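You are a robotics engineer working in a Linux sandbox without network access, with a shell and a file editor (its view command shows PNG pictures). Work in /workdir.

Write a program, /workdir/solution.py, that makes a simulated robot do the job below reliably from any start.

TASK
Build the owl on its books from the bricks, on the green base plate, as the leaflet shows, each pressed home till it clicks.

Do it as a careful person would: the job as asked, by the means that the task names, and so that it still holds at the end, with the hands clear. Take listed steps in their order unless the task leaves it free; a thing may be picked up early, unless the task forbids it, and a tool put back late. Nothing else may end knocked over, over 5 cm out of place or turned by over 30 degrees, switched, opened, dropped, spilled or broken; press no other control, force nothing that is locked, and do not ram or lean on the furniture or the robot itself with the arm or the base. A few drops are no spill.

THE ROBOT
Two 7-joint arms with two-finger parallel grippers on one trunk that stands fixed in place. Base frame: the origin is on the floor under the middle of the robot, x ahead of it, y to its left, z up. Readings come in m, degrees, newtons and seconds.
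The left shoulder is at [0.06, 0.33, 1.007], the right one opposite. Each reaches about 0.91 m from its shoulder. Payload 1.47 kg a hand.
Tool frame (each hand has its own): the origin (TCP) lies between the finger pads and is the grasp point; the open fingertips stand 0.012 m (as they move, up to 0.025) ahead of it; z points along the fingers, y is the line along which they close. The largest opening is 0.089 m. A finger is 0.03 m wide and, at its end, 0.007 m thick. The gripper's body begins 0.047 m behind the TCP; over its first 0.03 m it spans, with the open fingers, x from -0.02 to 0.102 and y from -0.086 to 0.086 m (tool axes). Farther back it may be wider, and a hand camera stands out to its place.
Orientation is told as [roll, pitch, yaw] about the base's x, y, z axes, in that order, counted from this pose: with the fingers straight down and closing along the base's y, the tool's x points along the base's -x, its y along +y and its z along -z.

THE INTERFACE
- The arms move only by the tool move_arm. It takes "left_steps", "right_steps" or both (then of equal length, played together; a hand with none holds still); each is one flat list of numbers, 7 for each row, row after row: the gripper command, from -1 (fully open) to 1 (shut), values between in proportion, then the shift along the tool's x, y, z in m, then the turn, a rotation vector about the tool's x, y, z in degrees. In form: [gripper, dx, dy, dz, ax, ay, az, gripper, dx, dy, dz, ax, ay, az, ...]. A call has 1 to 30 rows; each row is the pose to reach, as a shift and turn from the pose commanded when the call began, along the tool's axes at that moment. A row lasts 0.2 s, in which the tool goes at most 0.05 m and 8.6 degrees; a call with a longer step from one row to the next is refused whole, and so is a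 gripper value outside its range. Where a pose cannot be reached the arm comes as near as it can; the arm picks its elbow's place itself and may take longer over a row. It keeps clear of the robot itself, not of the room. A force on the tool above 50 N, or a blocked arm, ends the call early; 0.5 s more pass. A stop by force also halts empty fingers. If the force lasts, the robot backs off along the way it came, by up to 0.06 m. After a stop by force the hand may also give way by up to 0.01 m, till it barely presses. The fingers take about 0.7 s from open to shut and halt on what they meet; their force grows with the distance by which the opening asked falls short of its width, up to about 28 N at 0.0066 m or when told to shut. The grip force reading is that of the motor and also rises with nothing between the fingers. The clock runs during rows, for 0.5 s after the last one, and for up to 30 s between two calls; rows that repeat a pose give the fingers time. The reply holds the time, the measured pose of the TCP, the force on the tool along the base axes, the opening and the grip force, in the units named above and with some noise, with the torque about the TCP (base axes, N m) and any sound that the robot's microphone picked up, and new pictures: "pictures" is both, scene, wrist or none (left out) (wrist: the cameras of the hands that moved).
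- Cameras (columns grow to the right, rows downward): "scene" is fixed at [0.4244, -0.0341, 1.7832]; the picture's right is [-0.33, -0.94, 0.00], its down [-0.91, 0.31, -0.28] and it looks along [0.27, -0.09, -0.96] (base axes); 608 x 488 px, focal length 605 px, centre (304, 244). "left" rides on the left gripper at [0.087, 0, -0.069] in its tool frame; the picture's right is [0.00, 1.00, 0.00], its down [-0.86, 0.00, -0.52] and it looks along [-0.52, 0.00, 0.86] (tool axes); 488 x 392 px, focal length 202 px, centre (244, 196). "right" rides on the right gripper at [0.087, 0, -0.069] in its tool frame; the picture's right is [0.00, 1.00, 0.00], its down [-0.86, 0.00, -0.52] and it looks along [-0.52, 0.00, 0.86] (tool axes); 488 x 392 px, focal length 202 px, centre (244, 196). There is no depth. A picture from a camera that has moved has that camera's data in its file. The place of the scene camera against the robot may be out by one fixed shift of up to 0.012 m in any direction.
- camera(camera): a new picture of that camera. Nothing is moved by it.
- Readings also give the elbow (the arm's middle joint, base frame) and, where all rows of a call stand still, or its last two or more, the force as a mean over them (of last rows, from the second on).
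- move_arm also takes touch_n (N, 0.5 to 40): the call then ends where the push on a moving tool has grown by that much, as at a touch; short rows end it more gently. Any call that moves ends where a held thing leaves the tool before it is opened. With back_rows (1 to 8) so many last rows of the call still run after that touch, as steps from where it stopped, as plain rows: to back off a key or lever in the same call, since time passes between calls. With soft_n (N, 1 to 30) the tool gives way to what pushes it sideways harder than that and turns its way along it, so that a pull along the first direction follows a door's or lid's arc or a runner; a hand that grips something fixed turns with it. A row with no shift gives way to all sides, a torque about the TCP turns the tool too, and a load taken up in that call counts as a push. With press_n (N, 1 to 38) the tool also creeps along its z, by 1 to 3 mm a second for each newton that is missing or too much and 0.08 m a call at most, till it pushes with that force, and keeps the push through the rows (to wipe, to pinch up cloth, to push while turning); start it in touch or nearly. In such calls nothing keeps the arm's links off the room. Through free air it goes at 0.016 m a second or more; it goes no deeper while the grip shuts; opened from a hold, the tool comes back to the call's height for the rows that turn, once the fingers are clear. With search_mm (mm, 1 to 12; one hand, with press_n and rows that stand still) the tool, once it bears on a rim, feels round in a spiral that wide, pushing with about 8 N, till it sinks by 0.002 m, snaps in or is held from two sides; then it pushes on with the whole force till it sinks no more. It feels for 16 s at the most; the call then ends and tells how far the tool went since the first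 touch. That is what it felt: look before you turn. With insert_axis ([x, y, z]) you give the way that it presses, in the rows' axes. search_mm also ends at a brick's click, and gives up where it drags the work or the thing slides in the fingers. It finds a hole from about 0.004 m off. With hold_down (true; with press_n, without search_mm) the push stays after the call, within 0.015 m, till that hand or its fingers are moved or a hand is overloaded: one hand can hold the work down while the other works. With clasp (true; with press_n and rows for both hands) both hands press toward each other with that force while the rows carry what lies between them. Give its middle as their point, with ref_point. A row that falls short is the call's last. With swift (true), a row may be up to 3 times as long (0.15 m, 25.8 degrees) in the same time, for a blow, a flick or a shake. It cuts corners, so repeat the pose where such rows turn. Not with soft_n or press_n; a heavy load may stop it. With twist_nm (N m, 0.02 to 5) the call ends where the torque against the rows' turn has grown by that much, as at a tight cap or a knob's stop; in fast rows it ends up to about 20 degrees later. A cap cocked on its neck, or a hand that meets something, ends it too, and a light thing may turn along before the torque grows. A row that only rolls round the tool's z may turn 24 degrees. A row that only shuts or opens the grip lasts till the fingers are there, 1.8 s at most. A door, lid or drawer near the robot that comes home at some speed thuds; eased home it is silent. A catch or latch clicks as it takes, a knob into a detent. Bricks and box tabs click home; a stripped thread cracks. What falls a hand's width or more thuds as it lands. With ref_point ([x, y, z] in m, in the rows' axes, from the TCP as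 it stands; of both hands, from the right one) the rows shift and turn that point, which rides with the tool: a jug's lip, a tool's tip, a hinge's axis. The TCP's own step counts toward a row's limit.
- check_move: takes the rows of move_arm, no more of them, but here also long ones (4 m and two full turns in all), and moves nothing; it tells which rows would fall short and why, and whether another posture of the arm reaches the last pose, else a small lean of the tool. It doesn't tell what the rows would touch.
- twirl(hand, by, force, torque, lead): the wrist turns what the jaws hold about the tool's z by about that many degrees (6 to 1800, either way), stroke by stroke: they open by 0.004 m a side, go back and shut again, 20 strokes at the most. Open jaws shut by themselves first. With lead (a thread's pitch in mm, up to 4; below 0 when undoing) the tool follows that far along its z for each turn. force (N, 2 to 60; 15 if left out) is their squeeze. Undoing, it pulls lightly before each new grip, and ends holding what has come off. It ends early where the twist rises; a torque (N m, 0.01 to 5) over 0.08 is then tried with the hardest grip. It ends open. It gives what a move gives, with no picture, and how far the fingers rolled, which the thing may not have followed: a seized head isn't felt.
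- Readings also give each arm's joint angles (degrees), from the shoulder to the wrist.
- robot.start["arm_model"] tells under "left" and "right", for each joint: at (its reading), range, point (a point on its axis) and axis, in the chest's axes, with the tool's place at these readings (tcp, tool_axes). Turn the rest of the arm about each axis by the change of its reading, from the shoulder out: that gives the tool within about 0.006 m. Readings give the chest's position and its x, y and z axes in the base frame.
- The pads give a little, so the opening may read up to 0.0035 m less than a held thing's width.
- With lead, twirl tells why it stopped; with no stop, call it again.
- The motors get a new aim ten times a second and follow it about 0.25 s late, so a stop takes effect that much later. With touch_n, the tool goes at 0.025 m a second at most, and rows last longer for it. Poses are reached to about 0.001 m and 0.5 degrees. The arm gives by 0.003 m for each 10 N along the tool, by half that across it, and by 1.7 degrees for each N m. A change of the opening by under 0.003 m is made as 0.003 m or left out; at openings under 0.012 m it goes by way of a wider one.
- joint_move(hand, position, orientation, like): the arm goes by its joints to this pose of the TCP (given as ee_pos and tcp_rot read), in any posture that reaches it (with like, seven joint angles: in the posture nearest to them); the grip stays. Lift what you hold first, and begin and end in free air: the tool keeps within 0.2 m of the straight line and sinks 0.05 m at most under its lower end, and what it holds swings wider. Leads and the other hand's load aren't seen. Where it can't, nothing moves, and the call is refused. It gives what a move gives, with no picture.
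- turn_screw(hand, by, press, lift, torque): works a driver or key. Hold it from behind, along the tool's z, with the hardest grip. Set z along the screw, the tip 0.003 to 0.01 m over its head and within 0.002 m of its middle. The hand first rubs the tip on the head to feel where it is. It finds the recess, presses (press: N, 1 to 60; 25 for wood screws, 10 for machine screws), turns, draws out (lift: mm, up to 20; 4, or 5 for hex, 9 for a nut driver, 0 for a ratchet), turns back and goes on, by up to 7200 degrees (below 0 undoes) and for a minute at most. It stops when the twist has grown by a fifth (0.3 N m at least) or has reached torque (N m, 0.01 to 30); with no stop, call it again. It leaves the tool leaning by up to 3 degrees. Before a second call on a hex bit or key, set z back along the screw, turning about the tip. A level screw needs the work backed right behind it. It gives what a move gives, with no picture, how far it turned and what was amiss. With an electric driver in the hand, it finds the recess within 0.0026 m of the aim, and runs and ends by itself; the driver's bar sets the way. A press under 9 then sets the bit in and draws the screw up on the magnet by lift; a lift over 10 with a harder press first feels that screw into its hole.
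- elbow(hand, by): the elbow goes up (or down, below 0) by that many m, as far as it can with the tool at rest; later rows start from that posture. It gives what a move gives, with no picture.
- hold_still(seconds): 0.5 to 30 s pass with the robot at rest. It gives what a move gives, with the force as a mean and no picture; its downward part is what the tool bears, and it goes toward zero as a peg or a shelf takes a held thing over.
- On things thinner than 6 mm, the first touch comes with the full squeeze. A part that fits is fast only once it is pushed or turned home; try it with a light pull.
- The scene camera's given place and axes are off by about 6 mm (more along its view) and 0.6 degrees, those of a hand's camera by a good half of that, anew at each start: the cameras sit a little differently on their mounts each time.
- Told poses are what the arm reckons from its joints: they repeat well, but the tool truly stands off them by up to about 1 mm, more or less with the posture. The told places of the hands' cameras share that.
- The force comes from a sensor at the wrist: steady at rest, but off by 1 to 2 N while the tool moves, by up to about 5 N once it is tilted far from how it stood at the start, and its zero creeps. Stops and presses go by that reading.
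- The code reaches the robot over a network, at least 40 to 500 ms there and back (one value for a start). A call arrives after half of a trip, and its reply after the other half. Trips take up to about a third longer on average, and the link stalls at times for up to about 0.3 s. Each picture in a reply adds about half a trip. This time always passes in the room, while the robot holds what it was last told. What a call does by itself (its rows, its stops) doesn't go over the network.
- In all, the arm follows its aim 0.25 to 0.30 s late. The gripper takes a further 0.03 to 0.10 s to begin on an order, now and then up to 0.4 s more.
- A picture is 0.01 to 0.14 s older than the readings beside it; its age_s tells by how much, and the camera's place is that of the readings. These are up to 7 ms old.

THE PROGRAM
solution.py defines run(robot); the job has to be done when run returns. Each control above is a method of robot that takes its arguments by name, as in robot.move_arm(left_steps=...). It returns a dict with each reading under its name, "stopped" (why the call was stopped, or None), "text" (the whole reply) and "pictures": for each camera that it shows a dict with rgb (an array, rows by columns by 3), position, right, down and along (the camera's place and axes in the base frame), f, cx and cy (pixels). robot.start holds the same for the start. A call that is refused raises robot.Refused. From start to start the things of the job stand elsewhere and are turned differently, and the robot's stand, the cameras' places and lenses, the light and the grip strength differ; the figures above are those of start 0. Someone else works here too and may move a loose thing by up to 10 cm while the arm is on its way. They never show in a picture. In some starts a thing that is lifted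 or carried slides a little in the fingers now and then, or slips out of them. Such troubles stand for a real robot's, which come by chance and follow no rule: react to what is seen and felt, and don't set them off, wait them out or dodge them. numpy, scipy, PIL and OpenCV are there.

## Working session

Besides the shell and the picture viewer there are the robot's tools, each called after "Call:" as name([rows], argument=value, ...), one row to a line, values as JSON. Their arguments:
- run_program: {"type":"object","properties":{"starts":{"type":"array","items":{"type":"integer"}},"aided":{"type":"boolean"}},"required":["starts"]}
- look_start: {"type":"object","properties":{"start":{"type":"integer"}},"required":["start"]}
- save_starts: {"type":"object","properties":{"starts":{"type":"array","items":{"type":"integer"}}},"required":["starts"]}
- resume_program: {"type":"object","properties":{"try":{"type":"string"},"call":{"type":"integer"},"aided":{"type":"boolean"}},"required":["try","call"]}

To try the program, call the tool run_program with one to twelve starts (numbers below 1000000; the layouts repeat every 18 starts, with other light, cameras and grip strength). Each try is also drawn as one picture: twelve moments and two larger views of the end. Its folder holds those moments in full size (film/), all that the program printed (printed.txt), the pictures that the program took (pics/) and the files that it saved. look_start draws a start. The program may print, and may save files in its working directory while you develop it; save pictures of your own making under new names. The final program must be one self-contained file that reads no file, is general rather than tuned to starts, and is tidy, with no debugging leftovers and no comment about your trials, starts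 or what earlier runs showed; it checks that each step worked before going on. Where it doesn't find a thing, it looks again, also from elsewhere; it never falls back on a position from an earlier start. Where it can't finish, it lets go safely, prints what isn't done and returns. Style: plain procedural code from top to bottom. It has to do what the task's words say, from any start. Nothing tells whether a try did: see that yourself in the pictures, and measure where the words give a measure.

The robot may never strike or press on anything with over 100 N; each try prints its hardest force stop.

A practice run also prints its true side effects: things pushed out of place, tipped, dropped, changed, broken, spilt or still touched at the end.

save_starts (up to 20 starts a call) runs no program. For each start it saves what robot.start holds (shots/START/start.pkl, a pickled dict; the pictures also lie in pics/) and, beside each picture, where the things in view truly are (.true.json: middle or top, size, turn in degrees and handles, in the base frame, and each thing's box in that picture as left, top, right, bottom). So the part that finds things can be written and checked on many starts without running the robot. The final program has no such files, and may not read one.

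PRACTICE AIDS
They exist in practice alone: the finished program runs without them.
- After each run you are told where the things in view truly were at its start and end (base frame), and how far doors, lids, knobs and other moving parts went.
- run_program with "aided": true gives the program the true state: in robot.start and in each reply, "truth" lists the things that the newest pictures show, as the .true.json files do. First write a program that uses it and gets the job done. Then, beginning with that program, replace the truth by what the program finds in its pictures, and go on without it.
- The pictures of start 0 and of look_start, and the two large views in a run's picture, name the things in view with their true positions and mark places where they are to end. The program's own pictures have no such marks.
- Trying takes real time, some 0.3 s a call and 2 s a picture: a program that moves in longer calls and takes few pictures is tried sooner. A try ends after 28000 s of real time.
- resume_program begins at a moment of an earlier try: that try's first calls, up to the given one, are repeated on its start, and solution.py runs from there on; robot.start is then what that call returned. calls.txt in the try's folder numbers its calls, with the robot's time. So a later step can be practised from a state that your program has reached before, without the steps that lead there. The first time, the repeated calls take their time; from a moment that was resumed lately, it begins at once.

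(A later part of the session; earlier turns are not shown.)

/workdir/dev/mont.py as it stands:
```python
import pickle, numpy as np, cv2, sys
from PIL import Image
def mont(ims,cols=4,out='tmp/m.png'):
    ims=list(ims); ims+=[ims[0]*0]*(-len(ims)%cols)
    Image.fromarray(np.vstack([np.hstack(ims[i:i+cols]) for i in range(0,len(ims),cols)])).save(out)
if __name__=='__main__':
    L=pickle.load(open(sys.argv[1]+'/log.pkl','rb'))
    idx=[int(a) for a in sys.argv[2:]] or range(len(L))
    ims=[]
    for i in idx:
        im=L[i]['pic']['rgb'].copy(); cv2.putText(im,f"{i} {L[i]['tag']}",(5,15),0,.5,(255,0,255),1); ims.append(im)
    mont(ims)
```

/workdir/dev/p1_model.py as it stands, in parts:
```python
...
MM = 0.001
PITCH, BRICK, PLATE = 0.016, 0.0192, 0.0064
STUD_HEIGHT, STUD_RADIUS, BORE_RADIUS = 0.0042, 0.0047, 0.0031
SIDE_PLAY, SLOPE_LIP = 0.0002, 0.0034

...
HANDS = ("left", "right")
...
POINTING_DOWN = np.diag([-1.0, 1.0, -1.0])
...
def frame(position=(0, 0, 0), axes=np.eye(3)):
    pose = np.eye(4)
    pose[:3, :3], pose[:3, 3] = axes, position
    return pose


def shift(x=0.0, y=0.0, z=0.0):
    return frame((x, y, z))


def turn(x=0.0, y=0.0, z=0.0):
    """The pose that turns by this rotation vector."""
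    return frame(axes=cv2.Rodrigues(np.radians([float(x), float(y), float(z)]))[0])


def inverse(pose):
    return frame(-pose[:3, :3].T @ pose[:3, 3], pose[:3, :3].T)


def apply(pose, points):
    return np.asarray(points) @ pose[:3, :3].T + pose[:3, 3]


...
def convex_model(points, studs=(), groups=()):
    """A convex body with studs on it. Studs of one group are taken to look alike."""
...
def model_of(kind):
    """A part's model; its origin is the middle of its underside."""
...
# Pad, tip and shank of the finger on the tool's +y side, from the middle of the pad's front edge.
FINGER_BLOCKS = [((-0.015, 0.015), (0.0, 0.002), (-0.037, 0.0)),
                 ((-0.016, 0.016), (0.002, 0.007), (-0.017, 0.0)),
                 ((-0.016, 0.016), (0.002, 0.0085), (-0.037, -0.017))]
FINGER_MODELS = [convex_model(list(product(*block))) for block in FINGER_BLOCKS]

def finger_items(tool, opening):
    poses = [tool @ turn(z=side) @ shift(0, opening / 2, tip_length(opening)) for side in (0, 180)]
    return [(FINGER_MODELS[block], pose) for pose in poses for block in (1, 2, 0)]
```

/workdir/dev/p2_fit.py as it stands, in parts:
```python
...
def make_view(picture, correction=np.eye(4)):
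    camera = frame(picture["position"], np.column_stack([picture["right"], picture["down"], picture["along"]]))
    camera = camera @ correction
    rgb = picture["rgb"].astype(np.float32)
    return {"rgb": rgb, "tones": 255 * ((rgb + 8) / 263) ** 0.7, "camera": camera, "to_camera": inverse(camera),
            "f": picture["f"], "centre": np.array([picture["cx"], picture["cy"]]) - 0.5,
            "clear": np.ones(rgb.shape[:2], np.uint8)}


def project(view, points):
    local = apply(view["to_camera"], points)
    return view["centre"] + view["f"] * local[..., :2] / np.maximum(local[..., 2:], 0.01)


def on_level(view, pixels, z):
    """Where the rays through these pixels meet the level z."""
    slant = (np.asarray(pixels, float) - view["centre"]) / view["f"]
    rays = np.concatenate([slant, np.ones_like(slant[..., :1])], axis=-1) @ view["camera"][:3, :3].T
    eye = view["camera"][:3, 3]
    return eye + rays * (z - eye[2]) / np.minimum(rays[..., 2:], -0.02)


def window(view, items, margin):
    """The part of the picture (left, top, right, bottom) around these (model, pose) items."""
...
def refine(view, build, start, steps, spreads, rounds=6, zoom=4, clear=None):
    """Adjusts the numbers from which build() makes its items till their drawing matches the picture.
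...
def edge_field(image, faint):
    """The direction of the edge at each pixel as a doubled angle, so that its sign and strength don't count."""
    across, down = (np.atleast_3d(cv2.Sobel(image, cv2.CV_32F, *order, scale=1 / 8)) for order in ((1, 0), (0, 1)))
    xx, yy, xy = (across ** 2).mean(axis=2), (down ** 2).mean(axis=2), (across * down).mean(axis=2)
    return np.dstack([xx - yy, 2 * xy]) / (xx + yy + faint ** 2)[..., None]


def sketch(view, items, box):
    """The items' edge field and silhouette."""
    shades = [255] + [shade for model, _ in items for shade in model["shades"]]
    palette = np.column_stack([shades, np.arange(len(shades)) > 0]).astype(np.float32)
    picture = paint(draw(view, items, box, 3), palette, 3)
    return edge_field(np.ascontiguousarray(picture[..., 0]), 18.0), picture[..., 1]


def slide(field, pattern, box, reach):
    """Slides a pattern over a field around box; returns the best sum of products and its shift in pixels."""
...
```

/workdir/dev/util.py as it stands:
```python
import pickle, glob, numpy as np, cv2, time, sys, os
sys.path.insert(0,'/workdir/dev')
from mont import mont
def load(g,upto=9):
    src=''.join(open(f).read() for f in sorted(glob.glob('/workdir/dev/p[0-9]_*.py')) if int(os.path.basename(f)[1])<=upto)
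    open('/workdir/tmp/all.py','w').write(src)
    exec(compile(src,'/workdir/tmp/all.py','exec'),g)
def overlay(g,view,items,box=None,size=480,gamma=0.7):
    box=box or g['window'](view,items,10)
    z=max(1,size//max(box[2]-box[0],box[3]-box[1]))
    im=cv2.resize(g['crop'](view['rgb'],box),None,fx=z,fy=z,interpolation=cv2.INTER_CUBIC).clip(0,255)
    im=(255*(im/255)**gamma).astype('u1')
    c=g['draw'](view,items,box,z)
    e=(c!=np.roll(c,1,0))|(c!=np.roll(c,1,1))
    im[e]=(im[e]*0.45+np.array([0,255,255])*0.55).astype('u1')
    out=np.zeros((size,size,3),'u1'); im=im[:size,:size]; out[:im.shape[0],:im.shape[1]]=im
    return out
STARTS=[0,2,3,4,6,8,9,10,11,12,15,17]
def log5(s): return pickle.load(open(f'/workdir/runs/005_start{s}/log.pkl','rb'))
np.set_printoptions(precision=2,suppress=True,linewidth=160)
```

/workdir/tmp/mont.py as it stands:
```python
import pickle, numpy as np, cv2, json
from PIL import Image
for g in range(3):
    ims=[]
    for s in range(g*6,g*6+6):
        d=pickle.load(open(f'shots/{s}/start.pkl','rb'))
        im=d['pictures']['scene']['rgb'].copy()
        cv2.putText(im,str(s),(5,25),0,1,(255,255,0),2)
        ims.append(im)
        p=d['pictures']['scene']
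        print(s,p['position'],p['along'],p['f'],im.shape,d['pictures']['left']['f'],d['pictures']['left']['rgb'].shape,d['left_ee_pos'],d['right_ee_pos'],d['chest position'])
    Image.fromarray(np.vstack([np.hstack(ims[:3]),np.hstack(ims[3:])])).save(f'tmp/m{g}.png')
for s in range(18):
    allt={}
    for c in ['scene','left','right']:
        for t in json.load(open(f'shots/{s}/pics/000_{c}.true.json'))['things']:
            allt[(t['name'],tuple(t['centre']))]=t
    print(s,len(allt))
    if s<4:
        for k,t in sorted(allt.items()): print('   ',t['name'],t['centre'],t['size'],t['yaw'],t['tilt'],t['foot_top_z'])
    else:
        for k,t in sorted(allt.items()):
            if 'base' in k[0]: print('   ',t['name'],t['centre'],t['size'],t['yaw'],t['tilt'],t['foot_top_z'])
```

View /workdir/tmp/m.png

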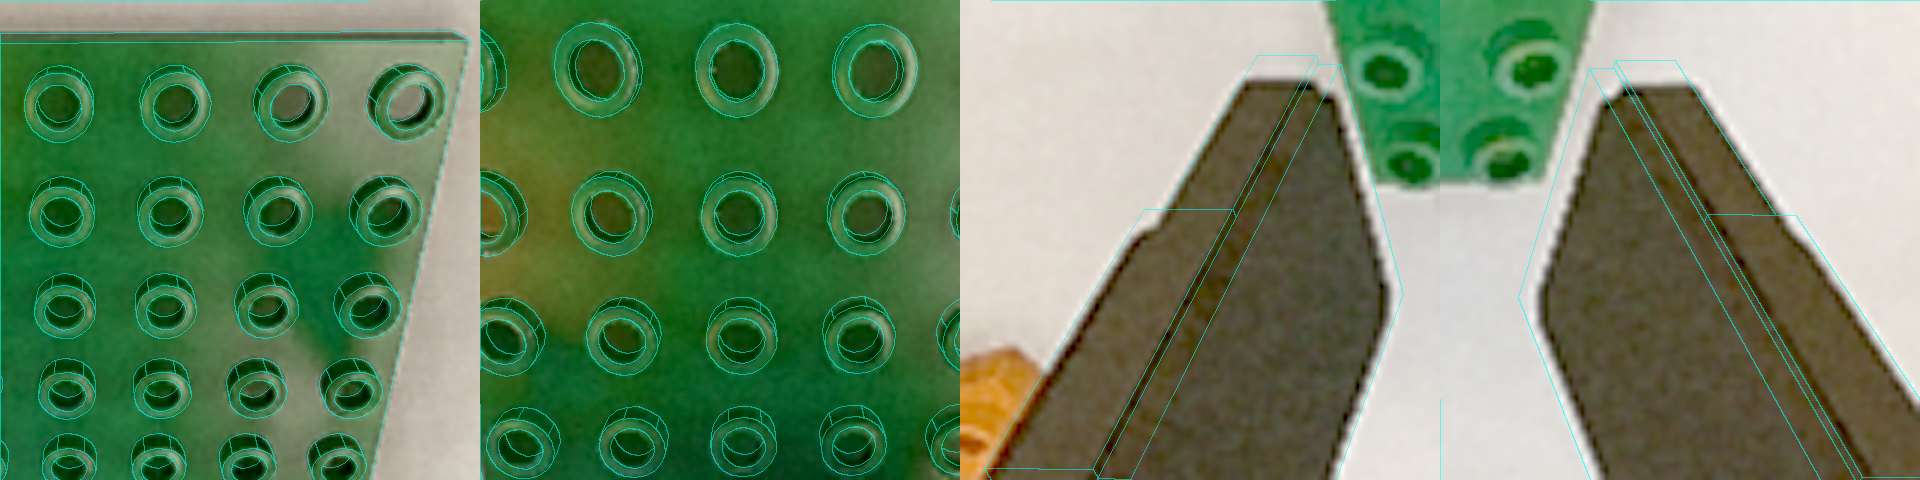

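```bash
cd /workdir
cat > tmp/c.py <<'E'
import sys; sys.path.insert(0,'dev')
from util import *
load(globals())
from scipy.optimize import least_squares
def d6(x): return shift(*x[:3]*MM)@turn(*x[3:6])
def toolof(r,h): return frame(r[h+'_ee_pos'],Rotation.from_euler('xyz',r[h+'_tcp_rot'],degrees=True).as_matrix()@POINTING_DOWN)
A=[]
for s in range(18):
    d=pickle.load(open(f'shots/{s}/start.pkl','rb'))
    for h in HANDS: A.append((inverse(toolof(d,h))@make_view(d['pictures'][h])['camera'])[:3])
print(np.mean(A,0)*1e3,np.std(A,0)*1e3,sep='\n')
L=pickle.load(open('runs/004_start1/log.pkl','rb'))
C=d6(np.array([-3.16,-.43,2.15,-.28,-.09,-.22]))
def fit(v,kind,P):
    def build(x):
        global STUD_HEIGHT,STUD_RADIUS,BORE_RADIUS,SIDE_PLAY
        STUD_HEIGHT,STUD_RADIUS,BORE_RADIUS,SIDE_PLAY=(np.array([4.2,4.7,3.1,.2])+x[6:10])*MM
        model_of.cache_clear()
        return [(model_of(kind),P@d6(x))]
    x,ex=refine(v,build,np.zeros(10),[.3,.3,.5,.6,.6,.6,.3,.2,.2,.2],[5,5,5,.5,.5,2,2,2,2,2],rounds=20,zoom=6)
    print(kind,round(ex,2),x[:6],x[6:]+[4.2,4.7,3.1,.2])
for i in (0,2,3,6): fit(make_view(L[i]['pic'],C),'base plate',shift(.498,.032,.745)@turn(z=-89.4))
for i in (8,9,11):
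    fit(make_view(L[i]['pic'],C),'white 2x2 brick',shift(.444,-.1255,.745)@turn(z=166))
    fit(make_view(L[i]['pic'],C),'brown 2x2 brick',shift(.366,-.175,.745)@turn(z=92))
    fit(make_view(L[i]['pic'],C),'brown 2x2 plate',shift(.497,-.206,.745)@turn(z=93))
for i in (8,9): fit(make_view(L[i]['pic'],C),'blue 2x3 brick',shift(.432,-.184,.745)@turn(z=87))
E
python3 tmp/c.py
```

```text
[[  -0.01 -856.   -516.99   85.87]
 [1000.     -0.07    0.13    0.69]
 [  -0.14 -516.99  856.    -69.17]]
[[1.07 0.43 0.71 0.53]
 [0.   0.96 1.16 0.4 ]
 [1.05 0.71 0.43 0.26]]
base plate 0.49 [ 0.03 -0.07  0.73 -0.11  0.1  -0.17] [4.08 4.61 2.9  0.43]
base plate 0.58 [ 0.05  0.16  0.31 -0.11  0.11 -0.17] [4.3  4.54 2.94 0.49]
base plate 0.53 [ 0.13  0.14  0.56  0.03  0.07 -0.18] [4.23 4.58 2.91 0.45]
base plate 0.47 [ 0.45  0.06  0.07  0.   -0.04 -0.12] [4.33 4.64 2.94 0.37]
white 2x2 brick 0.53 [-0.33 -0.2   0.04  0.27 -0.    0.24] [4.31 4.66 2.92 0.18]
brown 2x2 brick 0.62 [-1.1   0.88 -1.8   0.42  0.44 -0.09] [4.49 4.55 2.9  0.14]
brown 2x2 plate 0.61 [-0.36 -1.11 -0.3   0.06 -0.22 -0.41] [3.96 4.66 2.87 0.43]
white 2x2 brick 0.43 [ 0.16 -0.38  0.83 -0.15 -0.45  0.29] [4.03 4.65 2.95 0.29]
brown 2x2 brick 0.48 [-1.22  1.31 -1.08  0.08  0.08 -0.21] [4.42 4.6  2.98 0.04]
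brown 2x2 plate 0.52 [ 0.09 -0.67  0.55  0.12 -0.27 -0.19] [3.98 4.55 2.81 0.52]
white 2x2 brick 0.53 [-0.15  0.06  0.46  0.18 -0.17  0.41] [4.12 4.62 2.9  0.28]
brown 2x2 brick 0.63 [-0.53  0.22 -0.42  0.01  0.1  -0.24] [4.32 4.57 2.92 0.32]
brown 2x2 plate 0.6 [ 0.74 -0.15  1.64  0.19 -0.38 -0.39] [3.83 4.6  2.86 0.69]
blue 2x3 brick 0.56 [-0.39 -0.4   0.02  0.15  0.16  0.29] [4.16 4.58 2.9  0.39]
blue 2x3 brick 0.47 [-0.91 -0.16 -0.22  0.1   0.12  0.29] [4.31 4.55 2.88 0.24]
```

```bash
cd /workdir; sed -i 's/= 0.0042, 0.0047, 0.0031/= 0.00425, 0.0046, 0.0029/; s/SIDE_PLAY, SLOPE_LIP = 0.0002/SIDE_PLAY, SLOPE_LIP = 0.0003/' dev/p1_model.py
cat > tmp/c.py <<'E'
import sys; sys.path.insert(0,'dev')
from util import *
load(globals())
def d6(x): return shift(*x[:3]*MM)@turn(*x[3:6])
def toolof(r,h): return frame(r[h+'_ee_pos'],Rotation.from_euler('xyz',r[h+'_tcp_rot'],degrees=True).as_matrix()@POINTING_DOWN)
from scipy.optimize import least_squares
M=model_of('base plate'); out={}; D=[]
for s in STARTS:
  L=log5(s); b=[t for t in L[0]['truth'] if 'base' in t['name']][0]
  P0=shift(*b['centre'][:2],np.mean([b['foot_top_z'][0],b['foot_top_z'][1]-.0106,b['centre'][2]-.0053]))@turn(z=b['yaw'])
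  for h in HANDS:
    res=[]; ls=[l for l in L if l['hand']==h and l['tag']=='base']
    mounts=np.array([(inverse(toolof(l['read'],h))@make_view(l['pic'])['camera'])[:3,3] for l in L if l['hand']==h])*1e3
    for l in ls:
        v=make_view(l['pic']); box=window(v,[(M,P0)],3); e,_=sketch(v,[(M,P0)],box)
        sc,sh=slide(edge_field(v['tones'],3),e,box,10)
        P=P0.copy(); P[:3,3]=on_level(v,project(v,P0[:3,3])+sh,P0[2,3])
        x,ex=refine(v,lambda x:[(M,P@d6(x))],np.zeros(6),[.4,.4,.7,.5,.5,.4],[5,5,5,2,2,2],rounds=20)
        res.append((v,P@d6(x)))
    def f(x):
        r=[]
        for v,P in res:
            w=dict(v); w['to_camera']=inverse(v['camera']@d6(x))
            r.append((project(w,apply(P0@d6(x[6:]),M['studs']))-project(v,apply(P,M['studs']))).ravel())
        return np.concatenate(r+[x[6:]*[3,3,5,20,20,5]])
    so=least_squares(f,np.zeros(12)); C=d6(so.x); out[s,h]=so.x[:6]
    l=ls[len(ls)//2]; v=make_view(l['pic'],C); tool=toolof(l['read'],h)
    v['clear'][300:]=0
    def build(x):
        a=x*MM
        B=[((-0.015+a[0],.015),(0,.002),(-.037,-.002+a[1])),((-.012,.016+a[2]),(.002,.007+a[3]),(-.02+a[4],-.002+a[5])),((-.012,.016+a[2]),(.002,.0078+a[6]),(-.037,-.02+a[4]))]
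        global FINGER_MODELS
        FINGER_MODELS=[convex_model(list(product(*k))) for k in B]
        return finger_items(tool@shift(0,a[7],0),.0888)
    x,ex=refine(v,build,np.zeros(8),[.3]*8,[.2,2,.2,2,2,2,2,2],rounds=15)
    D.append(x); print(s,h,so.x[:6],np.sqrt((so.fun**2).mean()).round(2),x,round(ex,2),mounts.mean(0),mounts.std(0).max().round(2))
print(np.median(D,0),np.std(D,0)); print(np.mean(list(out.values()),0),np.std(list(out.values()),0))
pickle.dump(out,open('tmp/cal.pkl','wb'))
E
python3 tmp/c.py | tail -12
```

```text
10 left [ 1.95 -3.18  6.04 -0.13 -0.01  0.62] 0.15 [ 0.51 -0.69 -0.16  0.37  2.1  -0.77  0.15  0.09] 0.27 [ 85.47   1.1  -69.06] 0.16
10 right [ 2.    3.94  0.01 -0.13  0.36  0.22] 0.11 [ 1.31 -0.7   0.18 -0.42 -0.35 -0.99 -0.25 -0.18] 0.47 [ 86.52   0.44 -69.32] 0.28
11 left [ 1.19 -1.22 -6.31  0.07 -0.18  0.28] 0.12 [-0.92 -0.78 -1.65  1.59  2.45  1.45  2.57  0.14] 0.28 [ 85.34   1.05 -68.98] 0.2
11 right [-1.   -4.02 -3.1  -0.26  0.31  0.29] 0.11 [ 1.2  -0.54  0.09 -0.3   0.68 -1.3   0.28 -0.03] 0.45 [ 86.3    0.36 -69.3 ] 0.22
12 left [ 0.18  1.53 -5.22 -0.21  0.55 -0.25] 0.12 [-0.53 -1.43  0.49 -0.24  0.33 -1.74  0.01 -0.13] 0.19 [ 85.31   1.01 -68.92] 0.25
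12 right [-0.94 -2.79 -2.81 -0.29  0.01 -0.53] 0.14 [ 0.63  0.2  -0.25  0.03  1.72 -0.21  0.53  0.  ] 0.27 [ 86.42   0.29 -69.33] 0.2
15 left [-2.4   0.39 -1.02  0.13  0.2  -0.07] 0.17 [ 0.8  -0.28  0.29 -0.27  0.69 -0.34 -0.24 -0.15] 0.37 [ 85.45   0.96 -68.97] 0.14
15 right [-2.34  2.86  0.09 -0.12  0.21 -0.01] 0.18 [ 1.   -0.11  0.09 -0.31  0.16 -0.97 -0.5  -0.19] 0.51 [ 86.36   0.34 -69.34] 0.24
17 left [ 1.12 -1.05 -2.02 -0.31  0.59 -0.59] 0.19 [ 0.95 -0.46 -0.67  2.2   0.65  0.31  0.5  -0.05] 0.15 [ 85.45   0.96 -69.01] 0.29
17 right [-3.57  1.97 -5.06  0.1   0.2  -0.19] 0.11 [ 1.38 -0.17  0.28 -0.22  0.16 -1.11 -0.14 -0.32] 0.44 [ 86.29   0.36 -69.47] 0.28
[ 0.89 -0.43 -0.18 -0.19  0.66 -0.8   0.26 -0.06] [0.77 0.52 0.51 0.67 0.95 0.9  0.74 0.22]
[-0.09 -0.52 -0.97 -0.1   0.04 -0.03] [2.21 2.42 3.11 0.2  0.27 0.38]
```

```bash
cd /workdir; python3 - <<'E'
import re
s=open('dev/p1_model.py').read()
a=s.index('FINGER_BLOCKS ='); b=s.index('FINGER_MODELS =')
s=s[:a]+'''FINGER_BLOCKS = [((-0.0139, 0.0140), (0.0, 0.002), (-0.037, -0.0024)),
                 ((-0.012, 0.016), (0.002, 0.0067), (-0.0197, -0.003)),
                 ((-0.012, 0.016), (0.002, 0.0076), (-0.037, -0.0197))]
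'''+s[b:]
open('dev/p1_model.py','w').write(s)
E
cat > tmp/c.py <<'E'
import sys; sys.path.insert(0,'dev')
from util import *
load(globals())
def d6(x): return shift(*x[:3]*MM)@turn(*x[3:6])
def toolof(r,h): return frame(r[h+'_ee_pos'],Rotation.from_euler('xyz',r[h+'_tcp_rot'],degrees=True).as_matrix()@POINTING_DOWN)
cal=pickle.load(open('tmp/cal.pkl','rb')); ims=[]; D={h:[] for h in HANDS}
for s in STARTS:
  L=log5(s)
  for h in HANDS:
    xs=[]
    for l in [l for l in L if l['hand']==h and l['tag']=='base'][:2]:
        v=make_view(l['pic']); tool=toolof(l['read'],h); v['clear'][300:]=0
        def build(x): return finger_items(v['camera']@inverse(d6(np.array(x)))@v['to_camera']@tool,.0888)
        F=edge_field(v['tones'],15)*v['clear'][...,None]; best=[]
        for dz in np.arange(-10,10.1,1.):
            it=build([0,0,dz,0,0,0]); box=window(v,it,3); _,sil=sketch(v,it,box)
            sc,sh=slide(F,edge_field(sil,.1),box,22); best.append((sc,*(-sh*(110-dz)/v['f']),dz))
        x,ex=refine(v,build,[*max(best)[1:],0,0,0],[.3,.3,.4,.15,.15,.3],[4,4,4,.3,.3,.35],rounds=15)
        xs.append(x)
        if s in(12,17) and len(xs)==1: ims.append(overlay(globals(),v,build(x),(90,215,400,315),size=960,gamma=.5)[:300])
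    T=np.array([0,.03,.125])
    d=np.r_[(apply(d6(xs[0]),T)-apply(d6(cal[s,h]),T))*1e3,xs[0][3:]-cal[s,h][3:]]; D[h].append(d)
    if s>9: print(s,h,d,(apply(d6(xs[0]),T)-apply(d6(xs[-1]),T))*1e3,xs[0][3:]-xs[-1][3:],round(ex,2))
for h in HANDS: print(h,np.median(D[h],0),np.std(D[h],0))
mont(ims,2)
E
python3 tmp/c.py
```

```text
10 left [-0.09 -0.14  0.68  0.77  0.32 -0.29] [-1.02 -1.62 -2.13] [ 1.13 -0.37  0.62] 0.31
10 right [ 0.45 -0.16  0.26  0.75  0.16 -0.45] [ 0.28  0.1  -0.07] [ 0.19  0.26 -0.36] 0.5
11 left [-0.35  0.32  0.84  0.42  0.57 -0.15] [-0.81 -0.69 -1.75] [-0.4   0.4   0.51] 0.27
11 right [ 0.69  0.96  1.71  1.43 -0.04 -1.13] [-0.46  0.52 -0.78] [-0.31  0.49 -0.6 ] 0.27
12 left [1.16 0.29 4.41 0.58 0.15 0.17] [ 2.01 -2.37 -0.05] [ 0.25  0.95 -0.26] 0.11
12 right [ 0.    0.01 -0.39  1.2   0.23  0.07] [-0.15  0.17 -0.09] [-0.06  0.39 -0.4 ] 0.26
15 left [ 0.85  0.75  2.2   0.16 -0.53 -0.46] [0.79 0.5  2.2 ] [ 0.34 -0.95 -0.39] 0.41
15 right [ 1.4   0.55  3.07  0.2  -0.18 -0.55] [1.18 0.33 3.33] [ 0.19  0.18 -0.52] 0.48
17 left [0.02 0.19 0.57 0.45 0.19 0.44] [ 3.87 -4.4  -9.47] [ 0.09  0.19 -0.45] 0.28
17 right [ 1.46  0.65  2.67  0.6  -1.14  0.08] [1.19 0.68 2.8 ] [ 0.32 -0.85 -0.29] 0.4
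left [ 0.83  0.69  1.93  0.34  0.16 -0.22] [0.55 0.46 1.25 0.45 0.39 0.35]
right [ 0.12  0.48  0.25  0.68  0.16 -0.2 ] [0.67 0.29 1.31 0.35 0.44 0.48]
```

View /workdir/tmp/m.png

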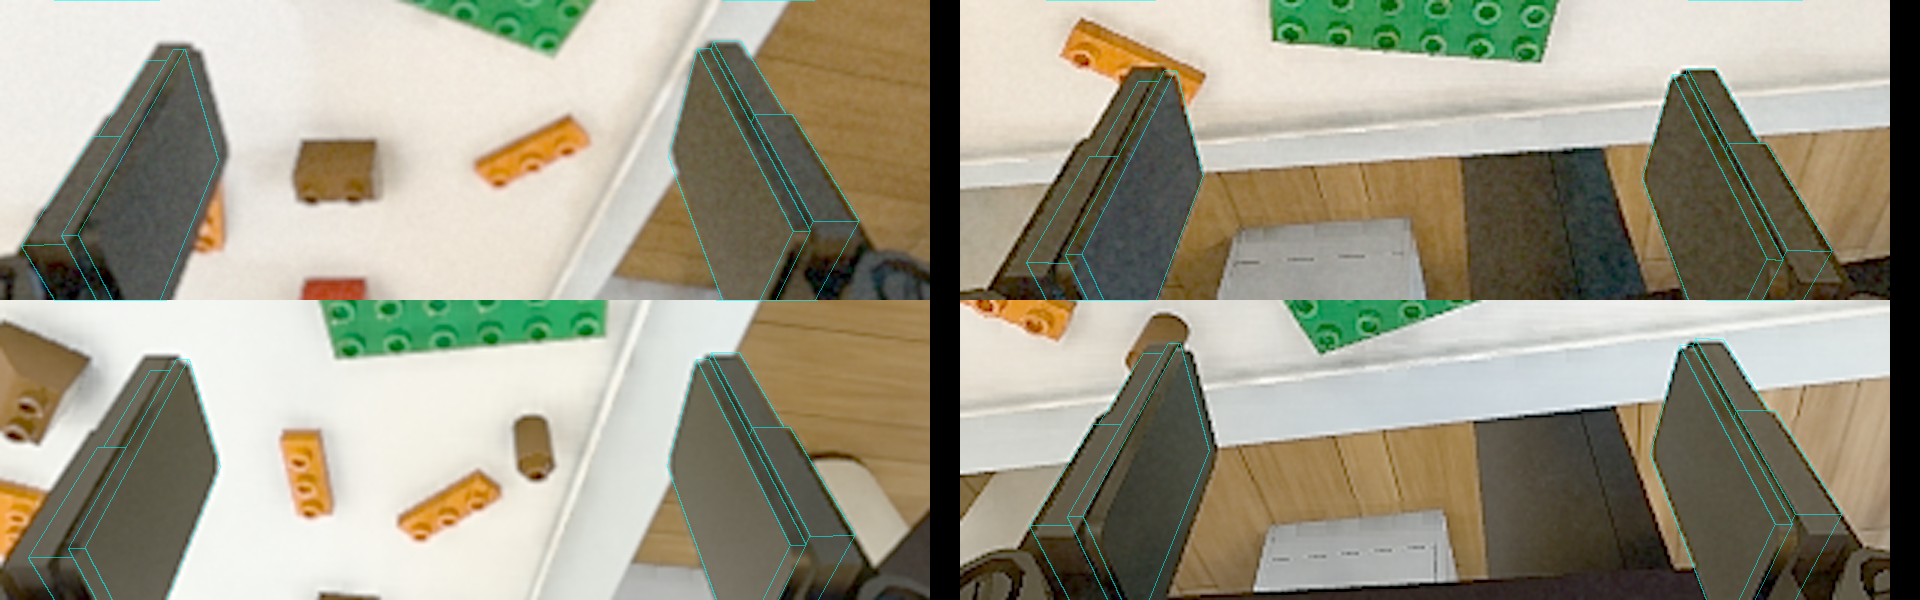

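```bash
cd /workdir && ls . dev tmp runs && cat dev/p1_model.py
```

```text
.:
dev
pics
runs
shots
solution.py
start0
tmp

dev:
collect.py
lib0.py
mont.py
p1_model.py
p2_fit.py
util.py

runs:
002_start1
003_start1
004_start1
005_start0
005_start10
005_start11
005_start12
005_start15
005_start17
005_start2
005_start3
005_start4
005_start6
005_start8
005_start9

tmp:
a.py
all.py
b.py
c.py
cal.pkl
l0.png
l1.png
m.png
m0.png
m1.png
m2.png
mont.py
"""Builds the leaflet's brick owl on the green base plate.

Things are found by drawing their models into the hand cameras' pictures and fitting the drawings.
Poses are 4x4 matrices in the base frame; lengths are in metres and angles in degrees.
"""
from functools import lru_cache
from itertools import product

import cv2
import numpy as np
from scipy import sparse
from scipy.spatial import ConvexHull
from scipy.spatial.transform import Rotation

# ---------------------------------------------------------------- the bricks and the leaflet

MM = 0.001
PITCH, BRICK, PLATE = 0.016, 0.0192, 0.0064
STUD_HEIGHT, STUD_RADIUS, BORE_RADIUS = 0.00425, 0.0046, 0.0029
SIDE_PLAY, SLOPE_LIP = 0.0003, 0.0034

# Colour, shape, studs along the part's x and y, height. A slope falls toward its +x.
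KINDS = {
    "base plate": ("green", "box", 8, 6, PLATE),
    "blue 2x3 brick": ("blue", "box", 3, 2, BRICK),
    "red 2x4 brick": ("red", "box", 4, 2, BRICK),
    "orange 1x3 plate": ("orange", "box", 1, 3, PLATE),
    "orange 2x3 plate": ("orange", "box", 2, 3, PLATE),
    "brown 2x2 plate": ("brown", "box", 2, 2, PLATE),
    "brown 2x4 plate": ("brown", "box", 4, 2, PLATE),
    "brown 2x2 brick": ("brown", "box", 2, 2, BRICK),
    "brown 2x4 brick": ("brown", "box", 4, 2, BRICK),
    "brown slope": ("brown", "slope", 2, 2, BRICK),
    "brown round brick": ("brown", "round", 1, 1, BRICK),
    "white 2x2 brick": ("white", "box", 2, 2, BRICK),
    "yellow round brick": ("yellow", "round", 2, 2, BRICK),
}

# Leaflet steps 2 to 12, one layer each: kind, middle (in studs from the base plate's middle), turn.
# The owl faces the base plate's -y.
LAYERS = [
    [("blue 2x3 brick", -1.5, 0, 0), ("blue 2x3 brick", 1.5, 0, 0)],
    [("red 2x4 brick", 0, 0, 0)],
    [("brown 2x2 plate", 0, 0, 0), ("orange 1x3 plate", -1.5, -0.5, 0), ("orange 1x3 plate", 1.5, -0.5, 0)],
    [("brown 2x4 brick", 0, 0, 0)],
    [("white 2x2 brick", 0, 0, 0), ("brown 2x2 brick", -2, 0, 0), ("brown 2x2 brick", 2, 0, 0)],
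    [("white 2x2 brick", 0, 0, 0), ("brown slope", -2, 0, 180), ("brown slope", 2, 0, 0)],
    [("orange 2x3 plate", 0, -0.5, 0)],
    [("brown 2x4 plate", 0, 0, 0)],
    [("yellow round brick", -1, 0, 0), ("yellow round brick", 1, 0, 0)],
    [("brown 2x4 plate", 0, 0, 0)],
    [("brown round brick", -1.5, -0.5, 0), ("brown round brick", 1.5, -0.5, 0)],
]

# ---------------------------------------------------------------- the robot

HANDS = ("left", "right")
SIDE = {"left": 1, "right": -1}
SHOULDER = {hand: np.array([0.06, 0.33 * SIDE[hand], 1.007]) for hand in HANDS}
POINTING_DOWN = np.diag([-1.0, 1.0, -1.0])
CAMERA_ON_TOOL = np.array([0.087, 0.0, -0.069])
FULL_OPENING = 0.0888
UP = np.array([0.0, 0.0, 1.0])


# ---------------------------------------------------------------- geometry

def wrap(angle, period=360.0):
    return (angle + period / 2) % period - period / 2


def frame(position=(0, 0, 0), axes=np.eye(3)):
    pose = np.eye(4)
    pose[:3, :3], pose[:3, 3] = axes, position
    return pose


def shift(x=0.0, y=0.0, z=0.0):
    return frame((x, y, z))


def turn(x=0.0, y=0.0, z=0.0):
    """The pose that turns by this rotation vector."""
    return frame(axes=cv2.Rodrigues(np.radians([float(x), float(y), float(z)]))[0])


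def inverse(pose):
    return frame(-pose[:3, :3].T @ pose[:3, 3], pose[:3, :3].T)


def apply(pose, points):
    return np.asarray(points) @ pose[:3, :3].T + pose[:3, 3]


def direction(vector):
    return np.degrees(np.arctan2(vector[1], vector[0]))


def turn_of(pose):
    return Rotation.from_matrix(pose[:3, :3]).as_rotvec(degrees=True)


def apart(a, b):
    """Level distance between two poses."""
    return np.linalg.norm(a[:2, 3] - b[:2, 3])


def tip_length(opening):
    """How far the fingertips stand ahead of the TCP: the fingers swing on 55 mm links."""
    return np.sqrt(0.055 ** 2 - (0.0355 - (FULL_OPENING - opening) / 2) ** 2) - 0.030


def convex_model(points, studs=(), groups=()):
    """A convex body with studs on it. Studs of one group are taken to look alike."""
    points = np.array(points, float)
    planes = np.unique(ConvexHull(points).equations.round(7) + 0.0, axis=0)
    faces = []
    for plane in planes:
        corners = np.flatnonzero(np.abs(points @ plane[:3] + plane[3]) < 1e-6)
        spokes = points[corners] - points[corners].mean(axis=0)
        angles = np.arctan2(spokes @ np.cross(plane[:3], spokes[0]), spokes @ spokes[0])
        faces.append(corners[np.argsort(angles)])
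    studs = np.reshape(studs, (-1, 3))
    rim = [(STUD_RADIUS * np.cos(a), STUD_RADIUS * np.sin(a), STUD_HEIGHT) for a in np.arange(8) * np.pi / 4]
    shades = [130 if n[2] > 0.9 else 95 if n[2] > 0.1 else 40 + 35 * abs(n[0]) + 70 * abs(n[2]) for n in planes]
    shades += [65, 65, 65, 150, 10, 70] * len(set(groups))
    return {"points": points, "planes": planes, "faces": faces, "studs": studs, "groups": np.array(groups),
            "shades": shades, "outline": np.vstack([points, (studs[:, None] + rim).reshape(-1, 3)])}


def half_size(kind):
    return np.array(KINDS[kind][2:4]) * PITCH / 2 - SIDE_PLAY


@lru_cache(maxsize=None)
def model_of(kind):
    """A part's model; its origin is the middle of its underside."""
    _, shape, nx, ny, height = KINDS[kind]
    a, b = half_size(kind)
    cells = list(product(range(1 if shape == "slope" else nx), range(ny)))
    if shape == "round":
        points = [(a * np.cos(t), a * np.sin(t), z) for t in np.arange(24) * np.pi / 12 for z in (0, height)]
    elif shape == "slope":
        points = [(x, y, z) for x, z in ((-a, 0), (a, 0), (a, SLOPE_LIP), (0, height), (-a, height)) for y in (-b, b)]
    else:
        points = list(product((-a, a), (-b, b), (0, height)))
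    studs = [((i - (nx - 1) / 2) * PITCH, (j - (ny - 1) / 2) * PITCH, height) for i, j in cells]
    groups = [i // 2 * 3 + j // 2 if kind == "base plate" else 0 for i, j in cells]
    return convex_model(points, studs, groups)


def symmetry(kind):
    """The smallest turn about its upright axis after which a part is the same again."""
    _, shape, nx, ny, _ = KINDS[kind]
    if shape == "slope":
        return 360
    if shape == "round" and nx == 1:
        return 15
    return 90 if nx == ny else 180


# Pad, tip and shank of the finger on the tool's +y side, from the middle of the pad's front edge.
FINGER_BLOCKS = [((-0.0139, 0.0140), (0.0, 0.002), (-0.037, -0.0024)),
                 ((-0.012, 0.016), (0.002, 0.0067), (-0.0197, -0.003)),
                 ((-0.012, 0.016), (0.002, 0.0076), (-0.037, -0.0197))]
FINGER_MODELS = [convex_model(list(product(*block))) for block in FINGER_BLOCKS]


def finger_items(tool, opening):
    poses = [tool @ turn(z=side) @ shift(0, opening / 2, tip_length(opening)) for side in (0, 180)]
    return [(FINGER_MODELS[block], pose) for pose in poses for block in (1, 2, 0)]
```

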